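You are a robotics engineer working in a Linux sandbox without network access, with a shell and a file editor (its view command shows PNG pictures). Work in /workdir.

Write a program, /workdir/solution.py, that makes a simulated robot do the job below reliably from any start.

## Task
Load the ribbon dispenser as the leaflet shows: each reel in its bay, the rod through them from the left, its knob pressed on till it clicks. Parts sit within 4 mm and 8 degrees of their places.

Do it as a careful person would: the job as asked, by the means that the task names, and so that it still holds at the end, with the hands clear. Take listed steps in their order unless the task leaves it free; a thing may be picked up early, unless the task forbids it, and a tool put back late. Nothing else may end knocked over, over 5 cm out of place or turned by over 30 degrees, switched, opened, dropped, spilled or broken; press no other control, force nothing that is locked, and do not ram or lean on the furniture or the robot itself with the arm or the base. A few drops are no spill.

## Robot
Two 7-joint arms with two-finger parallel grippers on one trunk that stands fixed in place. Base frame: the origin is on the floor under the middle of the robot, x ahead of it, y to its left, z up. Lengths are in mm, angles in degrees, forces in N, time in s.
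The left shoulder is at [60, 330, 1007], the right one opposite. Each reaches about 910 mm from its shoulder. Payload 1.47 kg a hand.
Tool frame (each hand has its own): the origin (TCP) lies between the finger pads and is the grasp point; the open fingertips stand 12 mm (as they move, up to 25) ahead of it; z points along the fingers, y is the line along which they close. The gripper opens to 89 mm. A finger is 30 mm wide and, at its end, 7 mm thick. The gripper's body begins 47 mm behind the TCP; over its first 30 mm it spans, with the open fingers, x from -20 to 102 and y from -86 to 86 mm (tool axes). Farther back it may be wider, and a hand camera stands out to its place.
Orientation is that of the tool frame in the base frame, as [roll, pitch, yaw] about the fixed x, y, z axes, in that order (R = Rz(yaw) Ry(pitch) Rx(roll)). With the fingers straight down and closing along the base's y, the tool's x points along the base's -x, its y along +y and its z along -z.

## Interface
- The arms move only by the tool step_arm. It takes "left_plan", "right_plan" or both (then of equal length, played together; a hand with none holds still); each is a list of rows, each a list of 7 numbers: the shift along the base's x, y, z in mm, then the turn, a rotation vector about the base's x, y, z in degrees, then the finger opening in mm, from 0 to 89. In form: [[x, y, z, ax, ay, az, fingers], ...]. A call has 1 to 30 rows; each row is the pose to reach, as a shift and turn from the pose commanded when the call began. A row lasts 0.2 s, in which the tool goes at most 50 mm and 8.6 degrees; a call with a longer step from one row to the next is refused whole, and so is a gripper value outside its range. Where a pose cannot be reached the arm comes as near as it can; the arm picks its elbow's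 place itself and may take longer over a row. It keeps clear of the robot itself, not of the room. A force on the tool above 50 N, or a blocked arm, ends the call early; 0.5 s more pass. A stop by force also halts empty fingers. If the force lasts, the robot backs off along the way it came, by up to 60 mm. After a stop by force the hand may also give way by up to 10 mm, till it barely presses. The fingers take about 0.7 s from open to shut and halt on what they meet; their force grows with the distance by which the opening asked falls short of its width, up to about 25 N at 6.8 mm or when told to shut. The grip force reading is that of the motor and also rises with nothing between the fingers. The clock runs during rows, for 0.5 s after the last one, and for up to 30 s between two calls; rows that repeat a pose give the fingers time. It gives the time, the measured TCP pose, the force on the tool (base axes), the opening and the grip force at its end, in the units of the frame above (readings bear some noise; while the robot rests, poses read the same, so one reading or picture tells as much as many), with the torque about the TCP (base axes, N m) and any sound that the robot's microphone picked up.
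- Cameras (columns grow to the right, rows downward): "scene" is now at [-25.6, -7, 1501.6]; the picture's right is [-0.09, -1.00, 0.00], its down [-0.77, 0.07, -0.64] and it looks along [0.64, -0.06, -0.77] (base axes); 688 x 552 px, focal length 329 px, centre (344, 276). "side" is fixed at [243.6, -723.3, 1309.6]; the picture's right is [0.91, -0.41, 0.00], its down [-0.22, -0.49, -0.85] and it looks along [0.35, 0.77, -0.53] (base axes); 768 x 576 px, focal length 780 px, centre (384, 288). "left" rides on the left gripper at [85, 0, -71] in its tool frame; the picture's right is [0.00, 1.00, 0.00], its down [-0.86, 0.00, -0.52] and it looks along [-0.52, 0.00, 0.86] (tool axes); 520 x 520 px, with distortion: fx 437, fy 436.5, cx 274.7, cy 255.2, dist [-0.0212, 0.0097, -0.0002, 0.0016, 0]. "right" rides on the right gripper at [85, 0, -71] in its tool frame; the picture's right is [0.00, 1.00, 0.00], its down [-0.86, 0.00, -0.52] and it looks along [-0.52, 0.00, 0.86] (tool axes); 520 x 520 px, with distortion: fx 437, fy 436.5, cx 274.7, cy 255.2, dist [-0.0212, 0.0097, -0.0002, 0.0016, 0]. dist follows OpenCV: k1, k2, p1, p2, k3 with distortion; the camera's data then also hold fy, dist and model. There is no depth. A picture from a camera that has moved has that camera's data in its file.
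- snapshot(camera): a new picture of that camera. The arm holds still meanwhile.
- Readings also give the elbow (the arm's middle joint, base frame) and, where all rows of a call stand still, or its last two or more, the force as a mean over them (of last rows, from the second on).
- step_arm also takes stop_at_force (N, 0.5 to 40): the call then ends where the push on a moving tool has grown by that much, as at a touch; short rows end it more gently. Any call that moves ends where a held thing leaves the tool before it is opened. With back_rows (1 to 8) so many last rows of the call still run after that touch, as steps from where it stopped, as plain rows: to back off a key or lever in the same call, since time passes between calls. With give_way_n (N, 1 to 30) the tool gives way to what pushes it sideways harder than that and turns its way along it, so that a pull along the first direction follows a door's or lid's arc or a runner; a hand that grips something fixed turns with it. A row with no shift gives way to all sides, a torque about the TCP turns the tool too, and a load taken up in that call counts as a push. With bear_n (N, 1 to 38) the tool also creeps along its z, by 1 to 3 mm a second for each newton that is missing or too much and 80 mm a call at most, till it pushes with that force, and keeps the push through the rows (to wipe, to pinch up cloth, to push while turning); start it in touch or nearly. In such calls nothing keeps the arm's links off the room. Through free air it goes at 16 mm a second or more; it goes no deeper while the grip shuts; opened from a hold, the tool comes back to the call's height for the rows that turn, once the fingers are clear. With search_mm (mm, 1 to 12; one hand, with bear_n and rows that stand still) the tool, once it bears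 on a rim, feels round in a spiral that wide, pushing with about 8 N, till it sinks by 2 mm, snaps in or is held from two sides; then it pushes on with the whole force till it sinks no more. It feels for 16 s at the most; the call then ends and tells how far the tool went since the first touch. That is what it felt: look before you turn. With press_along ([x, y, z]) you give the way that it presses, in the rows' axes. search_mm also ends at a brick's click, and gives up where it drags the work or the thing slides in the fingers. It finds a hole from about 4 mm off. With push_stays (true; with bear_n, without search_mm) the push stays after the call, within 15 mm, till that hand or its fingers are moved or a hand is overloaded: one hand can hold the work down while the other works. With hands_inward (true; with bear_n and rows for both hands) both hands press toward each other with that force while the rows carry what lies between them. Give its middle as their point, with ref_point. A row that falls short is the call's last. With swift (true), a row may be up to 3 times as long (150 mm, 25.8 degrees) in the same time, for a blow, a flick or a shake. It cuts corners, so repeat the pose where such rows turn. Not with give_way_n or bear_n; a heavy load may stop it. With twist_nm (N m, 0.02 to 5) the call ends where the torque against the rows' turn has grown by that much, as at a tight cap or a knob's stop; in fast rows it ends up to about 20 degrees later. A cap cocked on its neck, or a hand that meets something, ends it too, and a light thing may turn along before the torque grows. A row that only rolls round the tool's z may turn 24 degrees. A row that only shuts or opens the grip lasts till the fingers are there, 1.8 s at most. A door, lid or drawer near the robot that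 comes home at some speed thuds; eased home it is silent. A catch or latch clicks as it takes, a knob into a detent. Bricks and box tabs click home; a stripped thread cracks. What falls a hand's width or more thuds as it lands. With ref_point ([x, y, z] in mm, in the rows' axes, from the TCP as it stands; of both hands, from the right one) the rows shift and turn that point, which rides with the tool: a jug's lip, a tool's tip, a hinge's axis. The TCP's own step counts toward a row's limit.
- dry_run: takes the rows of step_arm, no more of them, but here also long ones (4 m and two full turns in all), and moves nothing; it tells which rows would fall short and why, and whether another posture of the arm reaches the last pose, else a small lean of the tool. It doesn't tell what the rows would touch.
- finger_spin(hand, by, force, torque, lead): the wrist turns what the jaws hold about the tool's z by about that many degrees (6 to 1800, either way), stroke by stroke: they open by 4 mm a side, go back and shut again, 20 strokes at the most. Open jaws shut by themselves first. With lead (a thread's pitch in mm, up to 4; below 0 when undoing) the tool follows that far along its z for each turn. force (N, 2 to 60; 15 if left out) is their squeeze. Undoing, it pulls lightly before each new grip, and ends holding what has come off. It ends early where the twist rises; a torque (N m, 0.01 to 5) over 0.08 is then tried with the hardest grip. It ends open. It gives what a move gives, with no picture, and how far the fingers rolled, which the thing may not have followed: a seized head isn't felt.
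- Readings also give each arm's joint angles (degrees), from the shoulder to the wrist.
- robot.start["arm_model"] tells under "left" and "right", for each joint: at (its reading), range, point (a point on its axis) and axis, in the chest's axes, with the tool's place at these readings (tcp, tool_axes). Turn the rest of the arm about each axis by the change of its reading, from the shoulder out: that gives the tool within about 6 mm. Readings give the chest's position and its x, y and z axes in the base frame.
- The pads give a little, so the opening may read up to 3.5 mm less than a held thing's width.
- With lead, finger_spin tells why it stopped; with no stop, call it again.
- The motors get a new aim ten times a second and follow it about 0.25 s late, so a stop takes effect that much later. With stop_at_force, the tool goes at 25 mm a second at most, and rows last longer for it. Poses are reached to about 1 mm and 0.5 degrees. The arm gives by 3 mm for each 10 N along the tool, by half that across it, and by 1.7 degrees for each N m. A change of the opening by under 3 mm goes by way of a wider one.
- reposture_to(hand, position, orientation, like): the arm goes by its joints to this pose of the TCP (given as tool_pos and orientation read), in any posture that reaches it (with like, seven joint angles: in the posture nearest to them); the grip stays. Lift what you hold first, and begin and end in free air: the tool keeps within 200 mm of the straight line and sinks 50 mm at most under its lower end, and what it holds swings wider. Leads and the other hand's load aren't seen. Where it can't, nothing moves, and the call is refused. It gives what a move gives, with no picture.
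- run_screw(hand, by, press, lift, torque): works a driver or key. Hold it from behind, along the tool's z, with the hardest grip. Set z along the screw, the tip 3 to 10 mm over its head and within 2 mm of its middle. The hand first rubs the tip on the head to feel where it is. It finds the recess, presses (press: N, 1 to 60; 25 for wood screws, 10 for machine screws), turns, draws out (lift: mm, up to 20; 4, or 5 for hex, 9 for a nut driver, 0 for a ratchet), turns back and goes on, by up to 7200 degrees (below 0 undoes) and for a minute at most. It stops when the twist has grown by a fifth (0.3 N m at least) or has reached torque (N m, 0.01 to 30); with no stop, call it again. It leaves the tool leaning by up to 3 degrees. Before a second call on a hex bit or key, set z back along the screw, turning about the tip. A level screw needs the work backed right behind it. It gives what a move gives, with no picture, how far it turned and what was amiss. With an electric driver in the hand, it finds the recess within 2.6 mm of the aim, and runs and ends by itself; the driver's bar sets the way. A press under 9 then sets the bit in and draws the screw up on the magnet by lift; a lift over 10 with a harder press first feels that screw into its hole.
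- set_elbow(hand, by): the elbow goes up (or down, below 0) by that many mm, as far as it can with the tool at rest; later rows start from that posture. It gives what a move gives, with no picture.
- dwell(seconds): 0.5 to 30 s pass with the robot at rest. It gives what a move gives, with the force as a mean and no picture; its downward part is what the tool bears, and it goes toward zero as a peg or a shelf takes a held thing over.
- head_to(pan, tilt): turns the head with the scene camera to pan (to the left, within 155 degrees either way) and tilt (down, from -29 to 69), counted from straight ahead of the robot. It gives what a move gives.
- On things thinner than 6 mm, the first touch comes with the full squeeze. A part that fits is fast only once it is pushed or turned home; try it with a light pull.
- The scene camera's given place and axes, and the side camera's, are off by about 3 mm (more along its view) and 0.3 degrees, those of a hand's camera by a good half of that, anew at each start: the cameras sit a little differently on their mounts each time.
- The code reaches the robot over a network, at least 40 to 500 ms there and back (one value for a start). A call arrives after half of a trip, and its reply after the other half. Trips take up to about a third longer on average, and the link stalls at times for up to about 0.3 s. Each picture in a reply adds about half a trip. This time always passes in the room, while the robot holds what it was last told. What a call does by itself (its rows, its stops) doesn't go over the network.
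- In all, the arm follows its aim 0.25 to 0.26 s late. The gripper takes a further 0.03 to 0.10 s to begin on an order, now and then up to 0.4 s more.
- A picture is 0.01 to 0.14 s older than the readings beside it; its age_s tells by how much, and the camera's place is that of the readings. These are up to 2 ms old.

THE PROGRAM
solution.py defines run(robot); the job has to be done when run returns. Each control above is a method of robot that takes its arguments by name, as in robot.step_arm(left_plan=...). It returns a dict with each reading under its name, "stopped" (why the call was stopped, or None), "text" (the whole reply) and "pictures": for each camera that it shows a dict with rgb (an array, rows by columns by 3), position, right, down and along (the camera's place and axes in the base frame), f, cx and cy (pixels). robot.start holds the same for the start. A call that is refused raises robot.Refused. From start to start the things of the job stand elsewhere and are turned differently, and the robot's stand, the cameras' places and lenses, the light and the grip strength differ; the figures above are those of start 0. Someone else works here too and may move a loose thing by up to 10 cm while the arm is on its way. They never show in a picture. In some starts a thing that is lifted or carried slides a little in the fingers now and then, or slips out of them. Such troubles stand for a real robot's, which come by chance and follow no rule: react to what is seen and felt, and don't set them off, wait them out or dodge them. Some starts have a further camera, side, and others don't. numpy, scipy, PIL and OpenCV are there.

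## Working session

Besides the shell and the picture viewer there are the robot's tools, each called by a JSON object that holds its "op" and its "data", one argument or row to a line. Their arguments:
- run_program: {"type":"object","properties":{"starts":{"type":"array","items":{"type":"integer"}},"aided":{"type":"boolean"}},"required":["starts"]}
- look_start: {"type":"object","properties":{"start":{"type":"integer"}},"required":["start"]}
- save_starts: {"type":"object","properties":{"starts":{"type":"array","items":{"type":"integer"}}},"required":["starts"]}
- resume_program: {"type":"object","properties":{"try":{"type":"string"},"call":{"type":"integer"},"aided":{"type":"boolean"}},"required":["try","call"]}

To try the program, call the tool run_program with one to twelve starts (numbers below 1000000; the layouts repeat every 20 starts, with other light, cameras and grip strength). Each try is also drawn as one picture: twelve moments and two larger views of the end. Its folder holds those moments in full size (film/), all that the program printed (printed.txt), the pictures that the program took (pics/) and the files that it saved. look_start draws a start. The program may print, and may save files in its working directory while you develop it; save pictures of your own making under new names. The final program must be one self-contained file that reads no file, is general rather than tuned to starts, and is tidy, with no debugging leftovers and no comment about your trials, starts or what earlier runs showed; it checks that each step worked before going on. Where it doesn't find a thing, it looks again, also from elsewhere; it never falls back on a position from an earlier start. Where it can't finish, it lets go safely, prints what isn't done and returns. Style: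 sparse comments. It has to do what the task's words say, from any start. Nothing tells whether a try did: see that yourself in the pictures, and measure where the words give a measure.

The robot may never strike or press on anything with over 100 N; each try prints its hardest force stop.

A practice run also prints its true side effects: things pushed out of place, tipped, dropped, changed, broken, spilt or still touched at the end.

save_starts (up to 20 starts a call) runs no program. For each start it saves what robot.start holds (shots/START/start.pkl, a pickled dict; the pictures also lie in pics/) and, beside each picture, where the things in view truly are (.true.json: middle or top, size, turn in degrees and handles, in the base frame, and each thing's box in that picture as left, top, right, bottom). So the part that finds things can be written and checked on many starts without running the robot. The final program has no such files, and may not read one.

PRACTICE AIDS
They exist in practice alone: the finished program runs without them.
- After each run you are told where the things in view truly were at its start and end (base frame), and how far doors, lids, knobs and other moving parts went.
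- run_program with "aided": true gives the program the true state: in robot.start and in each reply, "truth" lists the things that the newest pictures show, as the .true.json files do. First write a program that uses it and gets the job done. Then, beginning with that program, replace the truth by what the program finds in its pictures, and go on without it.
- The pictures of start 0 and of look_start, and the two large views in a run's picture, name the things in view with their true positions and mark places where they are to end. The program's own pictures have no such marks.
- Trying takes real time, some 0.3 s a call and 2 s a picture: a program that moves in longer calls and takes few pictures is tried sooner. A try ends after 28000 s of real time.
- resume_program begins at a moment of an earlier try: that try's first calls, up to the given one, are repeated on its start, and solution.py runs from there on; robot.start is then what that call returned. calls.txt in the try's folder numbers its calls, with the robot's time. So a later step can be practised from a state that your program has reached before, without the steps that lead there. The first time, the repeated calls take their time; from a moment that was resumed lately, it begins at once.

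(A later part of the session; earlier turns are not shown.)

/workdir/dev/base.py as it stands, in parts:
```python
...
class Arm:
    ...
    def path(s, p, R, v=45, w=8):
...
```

{"op": "run_program", "data": {
  "starts": [7010,7011,7012,7013,7014,7015,7016,7017,7018,7019]
}}

```text
start 7010: the program ran to its end; ended at 583 s after 317 calls; force stops 0; side effects: none; picture: runs/045_start7010/film.png
truly, at the start (base frame, mm): ribbon dispenser stand middle [695.0, -80.0, 774.0], turned 13.0 degrees; satin ribbon reel middle [699.0, -277.0, 777.0], turned -172.0 degrees; satin ribbon reel middle [631.0, -287.0, 777.0], turned -172.0 degrees; satin ribbon reel middle [756.0, -270.0, 777.0], turned -172.0 degrees; dispenser rod middle [663.0, 158.0, 766.0], turned -47.0 degrees; rod knob middle [724.0, 124.0, 764.0], turned 98.0 degrees; peg holder middle [575.0, 665.0, 758.0], turned -90.0 degrees; letter peg middle [520.0, 480.0, 767.0], turned -90.0 degrees; stamp handle middle [675.0, 665.0, 790.0], turned -90.0 degrees; letter peg middle [575.0, 480.0, 767.0], turned -90.0 degrees; letter peg middle [520.0, 850.0, 767.0], turned -90.0 degrees; letter rack middle [575.0, 480.0, 750.0], turned -90.0 degrees; handle rest middle [675.0, 665.0, 749.0], turned -90.0 degrees; letter peg middle [630.0, 480.0, 767.0], turned -90.0 degrees; letter peg middle [575.0, 850.0, 767.0], turned -90.0 degrees; letter rack middle [575.0, 850.0, 750.0], turned -90.0 degrees
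truly, at the end (base frame, mm): ribbon dispenser stand middle [630.0, -29.0, 774.0], turned -90.0 degrees; satin ribbon reel middle [630.0, 5.0, 789.0], turned 180.0 degrees; satin ribbon reel middle [630.0, -26.0, 789.0], turned 180.0 degrees; satin ribbon reel middle [630.0, -60.0, 789.0], turned 180.0 degrees; dispenser rod middle [630.0, -26.0, 791.0], turned -180.0 degrees; rod knob middle [630.0, -97.0, 791.0], turned 0.0 degrees; letter peg middle [520.0, 480.0, 767.0], turned -90.0 degrees; letter peg middle [575.0, 480.0, 767.0], turned -90.0 degrees; letter rack middle [575.0, 480.0, 750.0], turned -90.0 degrees; letter peg middle [630.0, 480.0, 767.0], turned -90.0 degrees; peg holder middle [575.0, 665.0, 758.0], turned -90.0 degrees
The dispenser is loaded.

start 7011: the program ran to its end; ended at 714 s after 389 calls; force stops 0; side effects: none; picture: runs/045_start7011/film.png
truly, at the start (base frame, mm): ribbon dispenser stand middle [575.0, -163.0, 774.0], turned -32.0 degrees; satin ribbon reel middle [585.0, -344.0, 777.0], turned 175.0 degrees; satin ribbon reel middle [516.0, -338.0, 777.0], turned 175.0 degrees; satin ribbon reel middle [642.0, -349.0, 777.0], turned 175.0 degrees; dispenser rod middle [558.0, 178.0, 766.0], turned -56.0 degrees; rod knob middle [613.0, 134.0, 764.0], turned 89.0 degrees; spool cradle middle [573.0, -343.0, 752.0], turned -5.0 degrees; rod rest middle [586.0, 175.0, 753.0], turned -89.0 degrees
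truly, at the end (base frame, mm): ribbon dispenser stand middle [574.0, -66.0, 774.0], turned -90.0 degrees; satin ribbon reel middle [574.0, -32.0, 789.0], turned 180.0 degrees; satin ribbon reel middle [574.0, -63.0, 789.0], turned 180.0 degrees; satin ribbon reel middle [574.0, -97.0, 789.0], turned 180.0 degrees; dispenser rod middle [574.0, -63.0, 791.0], turned 180.0 degrees; rod knob middle [574.0, -134.0, 791.0], turned 0.0 degrees; letter peg middle [420.0, 430.0, 767.0], turned -90.0 degrees; letter peg middle [475.0, 430.0, 767.0], turned -90.0 degrees; letter rack middle [475.0, 430.0, 750.0], turned -90.0 degrees; letter peg middle [530.0, 430.0, 767.0], turned -90.0 degrees; peg holder middle [475.0, 615.0, 758.0], turned -90.0 degrees; spool cradle middle [573.0, -343.0, 752.0], turned -5.0 degrees; stamp handle middle [575.0, 615.0, 790.0], turned -90.0 degrees; handle rest middle [575.0, 615.0, 749.0], turned -90.0 degrees; rod rest middle [585.0, 175.0, 753.0], turned -89.0 degrees
While setting the stand: the stand is not where it was.
While loading the pink reel: the pink reel slipped out of the fingers.
While pressing the knob on: the knob is not where it was.
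The dispenser is loaded.

start 7012: the program ran to its end; ended at 619 s after 340 calls; force stops 0; side effects: none; picture: runs/045_start7012/film.png
truly, at the start (base frame, mm): ribbon dispenser stand middle [585.0, -148.0, 774.0], turned -56.0 degrees; satin ribbon reel middle [644.0, -370.0, 777.0], turned 156.0 degrees; satin ribbon reel middle [581.0, -342.0, 777.0], turned 156.0 degrees; satin ribbon reel middle [696.0, -393.0, 777.0], turned 156.0 degrees; dispenser rod middle [634.0, 132.0, 766.0], turned -44.0 degrees; rod knob middle [697.0, 101.0, 764.0], turned 101.0 degrees; peg holder middle [525.0, 565.0, 758.0], turned -90.0 degrees; letter peg middle [470.0, 380.0, 767.0], turned -90.0 degrees; stamp handle middle [625.0, 565.0, 790.0], turned -90.0 degrees; letter peg middle [525.0, 380.0, 767.0], turned -90.0 degrees; spool cradle middle [633.0, -365.0, 752.0], turned -24.0 degrees; letter peg middle [470.0, 750.0, 767.0], turned -90.0 degrees; letter rack middle [525.0, 380.0, 750.0], turned -90.0 degrees; letter peg middle [580.0, 380.0, 767.0], turned -90.0 degrees; letter peg middle [525.0, 750.0, 767.0], turned -90.0 degrees; handle rest middle [625.0, 565.0, 749.0], turned -90.0 degrees
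truly, at the end (base frame, mm): ribbon dispenser stand middle [586.0, -52.0, 774.0], turned -90.0 degrees; satin ribbon reel middle [587.0, -19.0, 789.0], turned 0.0 degrees; satin ribbon reel middle [586.0, -49.0, 789.0], turned 0.0 degrees; satin ribbon reel middle [586.0, -84.0, 789.0], turned 0.0 degrees; dispenser rod middle [587.0, -49.0, 791.0], turned 0.0 degrees; rod knob middle [586.0, -121.0, 791.0], turned 0.0 degrees; letter peg middle [470.0, 380.0, 767.0], turned -90.0 degrees; letter peg middle [525.0, 380.0, 767.0], turned -90.0 degrees; letter rack middle [525.0, 380.0, 750.0], turned -90.0 degrees; peg holder middle [525.0, 565.0, 758.0], turned -90.0 degrees; letter peg middle [580.0, 380.0, 767.0], turned -90.0 degrees; stamp handle middle [625.0, 565.0, 790.0], turned -90.0 degrees; spool cradle middle [633.0, -364.0, 752.0], turned -24.0 degrees; handle rest middle [625.0, 565.0, 749.0], turned -90.0 degrees; letter peg middle [470.0, 750.0, 767.0], turned -90.0 degrees; letter peg middle [525.0, 750.0, 767.0], turned -90.0 degrees
The dispenser is loaded.

start 7013: the program ran to its end; ended at 1025 s after 512 calls; force stops 0; side effects: none; picture: runs/045_start7013/film.png
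truly, at the start (base frame, mm): ribbon dispenser stand middle [621.0, -88.0, 774.0], turned -155.0 degrees; satin ribbon reel middle [645.0, -273.0, 777.0], turned -173.0 degrees; satin ribbon reel middle [577.0, -282.0, 777.0], turned -173.0 degrees; satin ribbon reel middle [702.0, -266.0, 777.0], turned -173.0 degrees; dispenser rod middle [603.0, 193.0, 766.0], turned -66.0 degrees; rod knob middle [650.0, 140.0, 764.0], turned 79.0 degrees; rod rest middle [630.0, 185.0, 753.0], turned -98.0 degrees; spool cradle middle [634.0, -274.0, 752.0], turned 7.0 degrees
truly, at the end (base frame, mm): 
While setting the stand: the stand is not where it was.
While loading the pink reel: the pink reel slipped out of the fingers.
While loading the pink reel: the pink reel lay too close to the stand.
While loading the pink reel: not in place: red reel.
While loading the red reel: the stand is not where it was.
While loading the red reel: the stand is not where it was.
While loading the red reel: the stand is not where it was.
While loading the red reel: the stand is not where it was.
While loading the red reel: the stand is not where it was.
While loading the red reel: the stand is not where it was.
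While loading the red reel: the stand is not where it was.
While loading the red reel: the red reel slipped out of the fingers.
While loading the red reel: the red reel is not where it was.
While loading the red reel: the stand is not where it was.
Stopped, since the stand is not where it was. Not done: loading the red reel, loading the pink reel, loading the purple reel, threading the rod, pressing the knob on.

start 7014: the program ran to its end; ended at 689 s after 363 calls; force stops 0; side effects: none; picture: runs/045_start7014/film.png
truly, at the start (base frame, mm): ribbon dispenser stand middle [600.0, -90.0, 774.0], turned 111.0 degrees; satin ribbon reel middle [628.0, -339.0, 777.0], turned -173.0 degrees; satin ribbon reel middle [560.0, -348.0, 777.0], turned -173.0 degrees; satin ribbon reel middle [685.0, -332.0, 777.0], turned -173.0 degrees; dispenser rod middle [613.0, 206.0, 766.0], turned -73.0 degrees; rod knob middle [653.0, 149.0, 764.0], turned 72.0 degrees; spool cradle middle [616.0, -340.0, 752.0], turned 7.0 degrees; rod rest middle [639.0, 195.0, 753.0], turned -105.0 degrees; letter peg middle [470.0, 430.0, 767.0], turned -90.0 degrees; letter peg middle [525.0, 430.0, 767.0], turned -90.0 degrees; leaflet middle [844.0, -95.0, 873.0], turned -90.0 degrees; letter rack middle [525.0, 430.0, 750.0], turned -90.0 degrees; letter peg middle [580.0, 430.0, 767.0], turned -90.0 degrees
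truly, at the end (base frame, mm): ribbon dispenser stand middle [610.0, -14.0, 774.0], turned -90.0 degrees; satin ribbon reel middle [610.0, 20.0, 789.0], turned 0.0 degrees; satin ribbon reel middle [610.0, -10.0, 789.0], turned 0.0 degrees; satin ribbon reel middle [610.0, -45.0, 789.0], turned 0.0 degrees; dispenser rod middle [610.0, -11.0, 791.0], turned 0.0 degrees; rod knob middle [610.0, -82.0, 791.0], turned 0.0 degrees; letter peg middle [470.0, 430.0, 767.0], turned -90.0 degrees; letter peg middle [525.0, 430.0, 767.0], turned -90.0 degrees; letter rack middle [525.0, 430.0, 750.0], turned -90.0 degrees; letter peg middle [580.0, 430.0, 767.0], turned -90.0 degrees; peg holder middle [525.0, 615.0, 758.0], turned -90.0 degrees; spool cradle middle [616.0, -340.0, 752.0], turned 7.0 degrees; stamp handle middle [625.0, 615.0, 790.0], turned -90.0 degrees; handle rest middle [625.0, 615.0, 749.0], turned -90.0 degrees
While loading the pink reel: the pink reel slipped out of the fingers.
The dispenser is loaded.

start 7015: the program ran to its end; ended at 531 s after 295 calls; force stops 0; side effects: none; picture: runs/045_start7015/film.png
truly, at the start (base frame, mm): ribbon dispenser stand middle [592.0, -157.0, 774.0], turned 121.0 degrees; satin ribbon reel middle [598.0, -328.0, 777.0], turned -169.0 degrees; satin ribbon reel middle [530.0, -342.0, 777.0], turned -169.0 degrees; satin ribbon reel middle [654.0, -317.0, 777.0], turned -169.0 degrees; dispenser rod middle [534.0, 192.0, 766.0], turned -74.0 degrees; rod knob middle [572.0, 134.0, 764.0], turned 70.0 degrees; rod rest middle [559.0, 180.0, 753.0], turned -107.0 degrees; spool cradle middle [586.0, -330.0, 752.0], turned 11.0 degrees
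truly, at the end (base frame, mm): ribbon dispenser stand middle [570.0, -73.0, 774.0], turned -90.0 degrees; satin ribbon reel middle [570.0, -40.0, 789.0], turned -180.0 degrees; satin ribbon reel middle [570.0, -70.0, 789.0], turned -180.0 degrees; satin ribbon reel middle [570.0, -105.0, 789.0], turned -180.0 degrees; dispenser rod middle [570.0, -70.0, 791.0], turned -180.0 degrees; rod knob middle [570.0, -142.0, 791.0], turned 179.0 degrees; letter peg middle [420.0, 430.0, 767.0], turned -90.0 degrees; letter peg middle [475.0, 430.0, 767.0], turned -90.0 degrees; letter rack middle [475.0, 430.0, 750.0], turned -90.0 degrees; letter peg middle [530.0, 430.0, 767.0], turned -90.0 degrees; peg holder middle [475.0, 615.0, 758.0], turned -90.0 degrees; stamp handle middle [575.0, 615.0, 790.0], turned -90.0 degrees; spool cradle middle [586.0, -331.0, 752.0], turned 11.0 degrees; handle rest middle [575.0, 615.0, 749.0], turned -90.0 degrees; rod rest middle [559.0, 181.0, 753.0], turned -107.0 degrees
The dispenser is loaded.

start 7016: the program ran to its end; ended at 652 s after 361 calls; force stops 0; side effects: none; picture: runs/045_start7016/film.png
truly, at the start (base frame, mm): ribbon dispenser stand middle [677.0, -28.0, 774.0], turned -53.0 degrees; satin ribbon reel middle [684.0, -276.0, 777.0], turned -158.0 degrees; satin ribbon reel middle [620.0, -301.0, 777.0], turned -158.0 degrees; satin ribbon reel middle [737.0, -255.0, 777.0], turned -158.0 degrees; dispenser rod middle [658.0, 244.0, 766.0], turned -61.0 degrees; rod knob middle [709.0, 196.0, 764.0], turned 84.0 degrees; rod rest middle [685.0, 239.0, 753.0], turned -93.0 degrees
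truly, at the end (base frame, mm): ribbon dispenser stand middle [639.0, -4.0, 774.0], turned -90.0 degrees; satin ribbon reel middle [639.0, 30.0, 789.0], turned 0.0 degrees; satin ribbon reel middle [639.0, 0.0, 789.0], turned 0.0 degrees; satin ribbon reel middle [639.0, -35.0, 789.0], turned 0.0 degrees; dispenser rod middle [639.0, 1.0, 791.0], turned 0.0 degrees; rod knob middle [639.0, -70.0, 791.0], turned 0.0 degrees; letter peg middle [520.0, 480.0, 767.0], turned -90.0 degrees; letter peg middle [575.0, 480.0, 767.0], turned -90.0 degrees; letter rack middle [575.0, 480.0, 750.0], turned -90.0 degrees; letter peg middle [630.0, 480.0, 767.0], turned -90.0 degrees; peg holder middle [575.0, 665.0, 758.0], turned -90.0 degrees
While loading the red reel: the red reel is not where it was.
The dispenser is loaded.

start 7017: the program ran to its end; ended at 631 s after 352 calls; force stops 0; side effects: none; picture: runs/045_start7017/film.png
truly, at the start (base frame, mm): ribbon dispenser stand middle [574.0, -118.0, 774.0], turned -44.0 degrees; satin ribbon reel middle [583.0, -342.0, 777.0], turned 149.0 degrees; satin ribbon reel middle [524.0, -307.0, 777.0], turned 149.0 degrees; satin ribbon reel middle [632.0, -372.0, 777.0], turned 149.0 degrees; dispenser rod middle [549.0, 189.0, 766.0], turned -55.0 degrees; rod knob middle [604.0, 147.0, 764.0], turned 90.0 degrees; spool cradle middle [573.0, -336.0, 752.0], turned -31.0 degrees; rod rest middle [577.0, 187.0, 753.0], turned -88.0 degrees; letter peg middle [420.0, 430.0, 767.0], turned -90.0 degrees; letter peg middle [475.0, 430.0, 767.0], turned -90.0 degrees; letter peg middle [530.0, 430.0, 767.0], turned -90.0 degrees; letter rack middle [475.0, 430.0, 750.0], turned -90.0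 degrees
truly, at the end (base frame, mm): ribbon dispenser stand middle [577.0, -60.0, 774.0], turned -90.0 degrees; satin ribbon reel middle [577.0, -26.0, 789.0], turned 0.0 degrees; satin ribbon reel middle [577.0, -56.0, 789.0], turned 0.0 degrees; satin ribbon reel middle [577.0, -91.0, 789.0], turned 0.0 degrees; dispenser rod middle [577.0, -56.0, 791.0], turned 0.0 degrees; rod knob middle [577.0, -127.0, 791.0], turned 180.0 degrees; letter peg middle [420.0, 430.0, 767.0], turned -90.0 degrees; letter peg middle [475.0, 430.0, 767.0], turned -90.0 degrees; letter rack middle [475.0, 430.0, 750.0], turned -90.0 degrees; letter peg middle [530.0, 430.0, 767.0], turned -90.0 degrees; peg holder middle [475.0, 615.0, 758.0], turned -90.0 degrees; spool cradle middle [573.0, -336.0, 752.0], turned -31.0 degrees; stamp handle middle [575.0, 615.0, 790.0], turned -90.0 degrees; handle rest middle [575.0, 615.0, 749.0], turned -90.0 degrees; rod rest middle [576.0, 187.0, 753.0], turned -88.0 degrees
While loading the purple reel: the purple reel slipped out of the fingers.
The dispenser is loaded.

start 7018: the program ran to its end; ended at 618 s after 345 calls; force stops 0; side effects: none; picture: runs/045_start7018/film.png
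truly, at the start (base frame, mm): ribbon dispenser stand middle [671.0, 1.0, 774.0], turned -18.0 degrees; satin ribbon reel middle [694.0, -227.0, 777.0], turned -156.0 degrees; satin ribbon reel middle [630.0, -254.0, 777.0], turned -156.0 degrees; satin ribbon reel middle [746.0, -204.0, 777.0], turned -156.0 degrees; dispenser rod middle [605.0, 190.0, 766.0], turned -62.0 degrees; rod knob middle [655.0, 141.0, 764.0], turned 83.0 degrees; rod rest middle [633.0, 184.0, 753.0], turned -95.0 degrees; letter peg middle [520.0, 480.0, 767.0], turned -90.0 degrees
truly, at the end (base frame, mm): ribbon dispenser stand middle [621.0, -8.0, 774.0], turned -90.0 degrees; satin ribbon reel middle [621.0, 26.0, 789.0], turned -180.0 degrees; satin ribbon reel middle [621.0, -4.0, 789.0], turned -180.0 degrees; satin ribbon reel middle [621.0, -39.0, 789.0], turned -180.0 degrees; dispenser rod middle [621.0, -5.0, 791.0], turned -180.0 degrees; rod knob middle [621.0, -76.0, 791.0], turned -180.0 degrees; letter peg middle [520.0, 480.0, 767.0], turned -90.0 degrees; letter peg middle [575.0, 480.0, 767.0], turned -90.0 degrees; letter rack middle [575.0, 480.0, 750.0], turned -90.0 degrees; letter peg middle [630.0, 480.0, 767.0], turned -90.0 degrees; peg holder middle [575.0, 665.0, 758.0], turned -90.0 degrees
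While pressing the knob on: the knob is not where it was.
The dispenser is loaded.

start 7019: the program ran to its end; ended at 688 s after 342 calls; force stops 0; side effects: none; picture: runs/045_start7019/film.png
truly, at the start (base frame, mm): ribbon dispenser stand middle [699.0, -42.0, 774.0], turned -136.0 degrees; satin ribbon reel middle [750.0, -220.0, 777.0], turned -180.0 degrees; satin ribbon reel middle [681.0, -220.0, 777.0], turned -180.0 degrees; satin ribbon reel middle [807.0, -220.0, 777.0], turned -180.0 degrees; dispenser rod middle [730.0, 204.0, 766.0], turned -70.0 degrees; rod knob middle [772.0, 148.0, 764.0], turned 74.0 degrees; rod rest middle [756.0, 194.0, 753.0], turned -103.0 degrees
truly, at the end (base frame, mm): ribbon dispenser stand middle [686.0, 1.0, 774.0], turned -89.0 degrees; satin ribbon reel middle [686.0, 35.0, 789.0], turned 1.0 degrees; satin ribbon reel middle [686.0, 4.0, 789.0], turned 1.0 degrees; satin ribbon reel middle [686.0, -30.0, 789.0], turned 1.0 degrees; dispenser rod middle [686.0, 4.0, 791.0], turned 1.0 degrees; rod knob middle [687.0, -67.0, 791.0], turned -179.0 degrees; letter peg middle [570.0, 530.0, 767.0], turned -90.0 degrees; letter peg middle [625.0, 530.0, 767.0], turned -90.0 degrees; letter rack middle [625.0, 530.0, 750.0], turned -90.0 degrees; letter peg middle [680.0, 530.0, 767.0], turned -90.0 degrees
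The dispenser is loaded.
```

```bash
cd /workdir; python - <<'E'
import cv2,numpy as np,glob,os
def sheet(fs,out,cols,s=1.0):
    ims=[]
    for f in fs:
        im=cv2.resize(cv2.imread(f),(int(520*s),)*2,interpolation=cv2.INTER_AREA); cv2.putText(im,f.split('start')[1][:4]+' '+os.path.basename(f)[:-4],(4,16),0,0.5,(0,255,255),1); ims.append(im)
    while len(ims)%cols: ims.append(ims[0]*0)
    cv2.imwrite(out,np.vstack([np.hstack(ims[i:i+cols]) for i in range(0,len(ims),cols)]))
hand=lambda n:[f for f in sorted(glob.glob(f'runs/04?_start{n}/pics/*.png')) if 'left' in f or 'right' in f]
sheet([hand(n)[-1] for n in range(7000,7020)],'v/a.png',5,0.7)
sheet(hand(7003)[4:14]+hand(7005)[4:14],'v/b.png',5,0.6)
E
```

```text
(no output)
```

View /workdir/v/a.png

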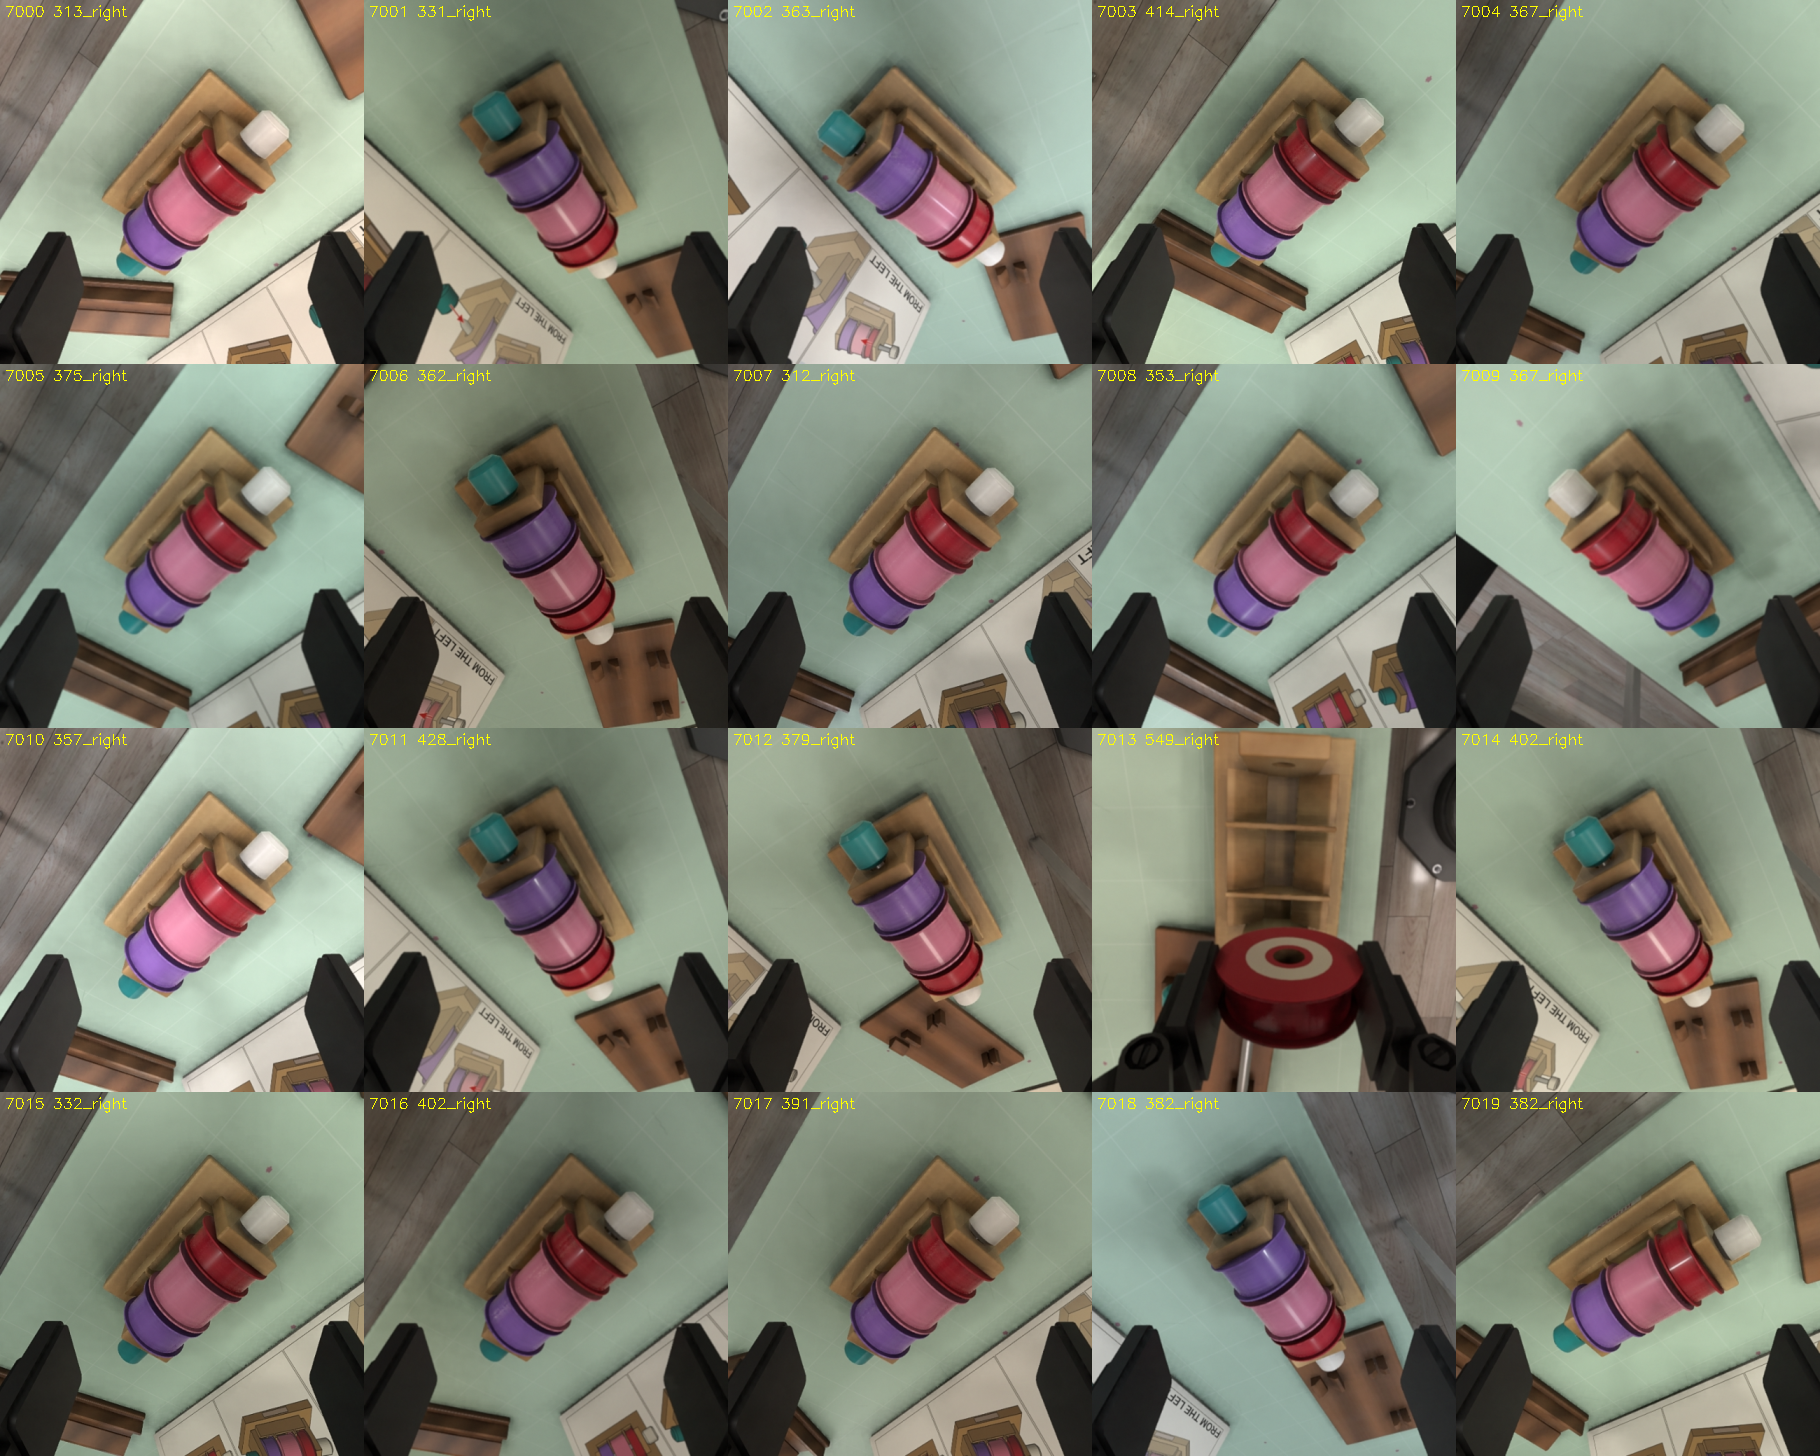

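View /workdir/v/b.png

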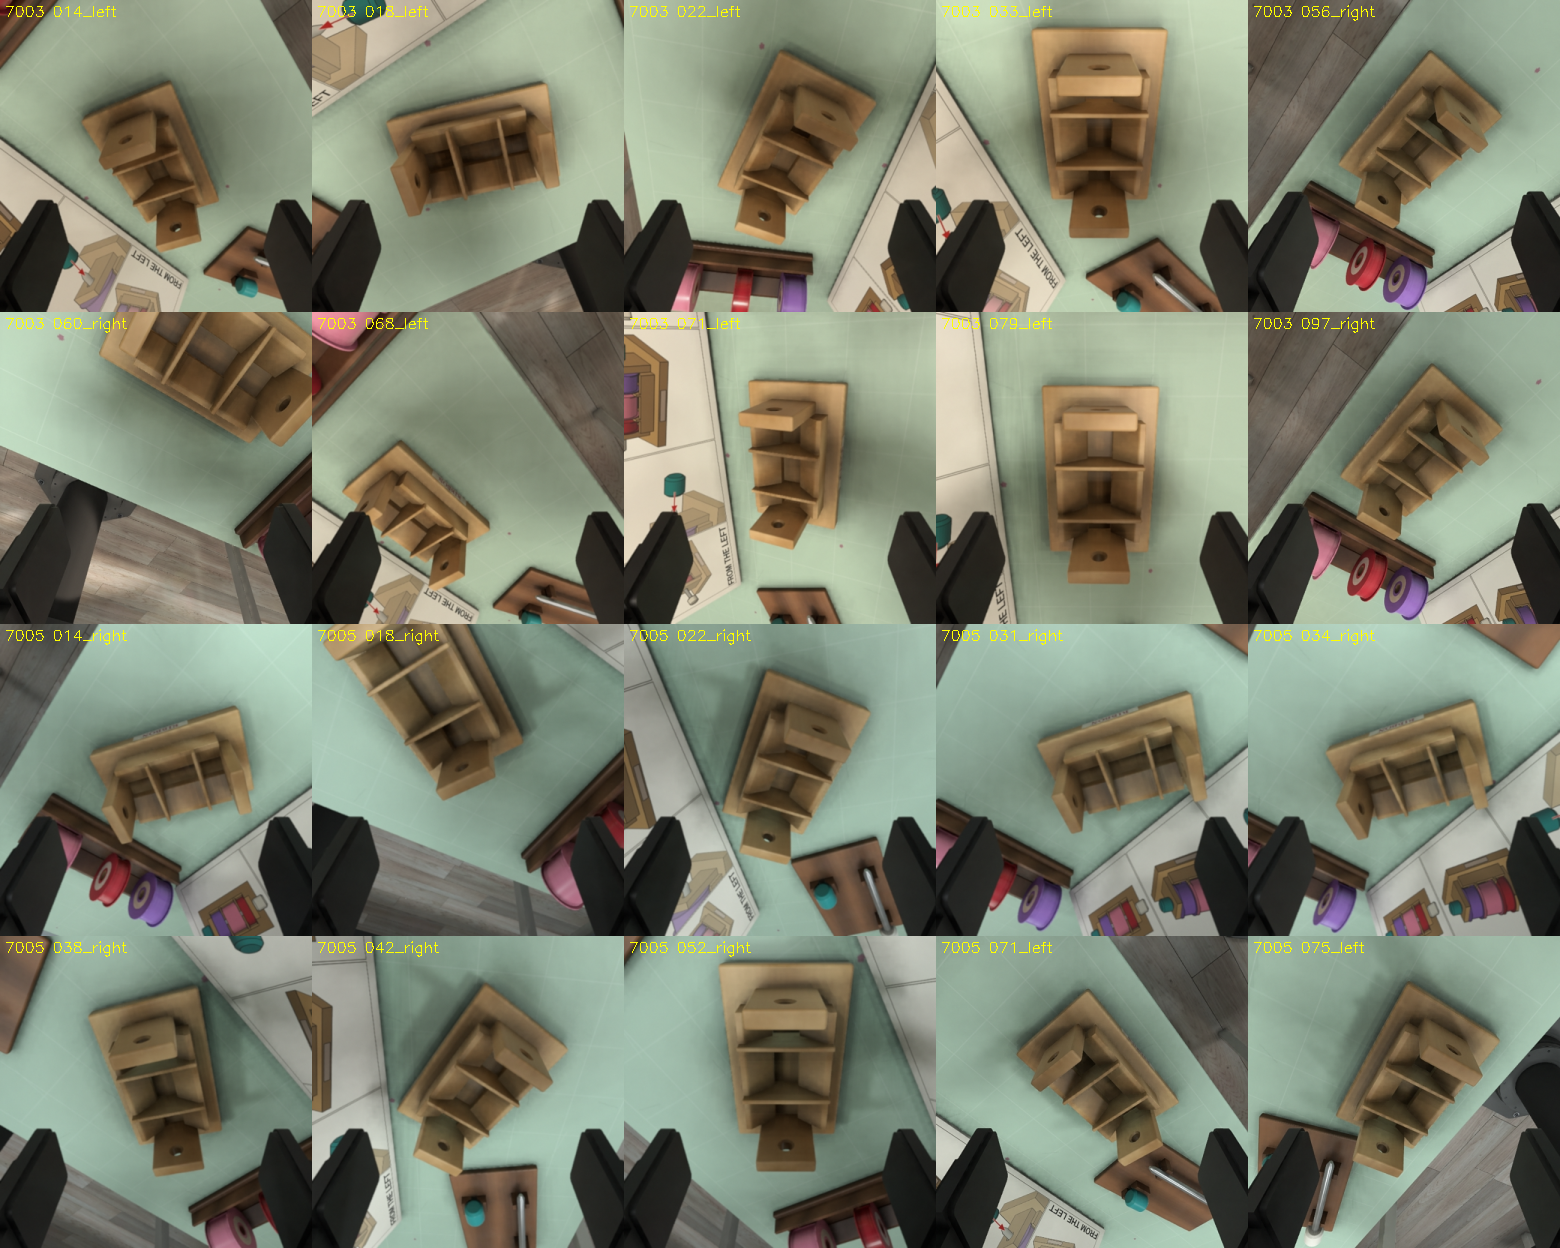

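```bash
cd /workdir; md5sum solution.py; ls; ls dev | head -100; cat runs/045_start7013/printed.txt; ls runs/045_start7013; ls runs/045_start7013/pics | wc -l
```

```text
33166a13b8098963870c487584d7abbc  solution.py
__pycache__
dev
dev_bak1
dev_bak10
dev_bak11
dev_bak2
dev_bak3
dev_bak4
dev_bak5
dev_bak6
dev_bak7
dev_bak8
dev_bak9
pics
runs
shots
solution.py
start0
tab.py
v
base.py
build.py
cal0.pkl
chaos.py
chaos2.py
chk.py
ed.py
exp1.py
exp2.py
exp3.py
exp4.py
exp5.py
exp6.py
fit1.py
fit2.py
fit3.py
fit4.py
fitdims.py
h.py
l.py
m.py
p0_dev.py
p1_geom.py
p2_see.py
p3_arm.py
p4_job.py
par1.pkl
par2.pkl
resume.py
sum.py
t1.py
t10.py
t11.py
t12.py
t13.py
t14.py
t15.py
t16.py
t17.py
t18.py
t19.py
t2.py
t20.py
t21.py
t22.py
t23.py
t24.py
t25.py
t26.py
t27.py
t28.py
t29.py
t3.py
t30.py
t31.py
t32.py
t33.py
t34.py
t35.py
t36.py
t37.py
t38.py
t39.py
t4.py
t40.py
t41.py
t42.py
t43.py
t44.py
t45.py
t46.py
t5.py
t6.py
t7.py
t8.py
t9.py
tu.py
u.py
While setting the stand: the stand is not where it was.
While loading the pink reel: the pink reel slipped out of the fingers.
While loading the pink reel: the pink reel lay too close to the stand.
While loading the pink reel: not in place: red reel.
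While loading the red reel: the stand is not where it was.
While loading the red reel: the stand is not where it was.
While loading the red reel: the stand is not where it was.
While loading the red reel: the stand is not where it was.
While loading the red reel: the stand is not where it was.
While loading the red reel: the stand is not where it was.
While loading the red reel: the stand is not where it was.
While loading the red reel: the red reel slipped out of the fingers.
While loading the red reel: the red reel is not where it was.
While loading the red reel: the stand is not where it was.
Stopped, since the stand is not where it was. Not done: loading the red reel, loading the pink reel, loading the purple reel, threading the rod, pressing the knob on.
calls.txt
film
film.png
pics
printed.txt
solution.py
194
```

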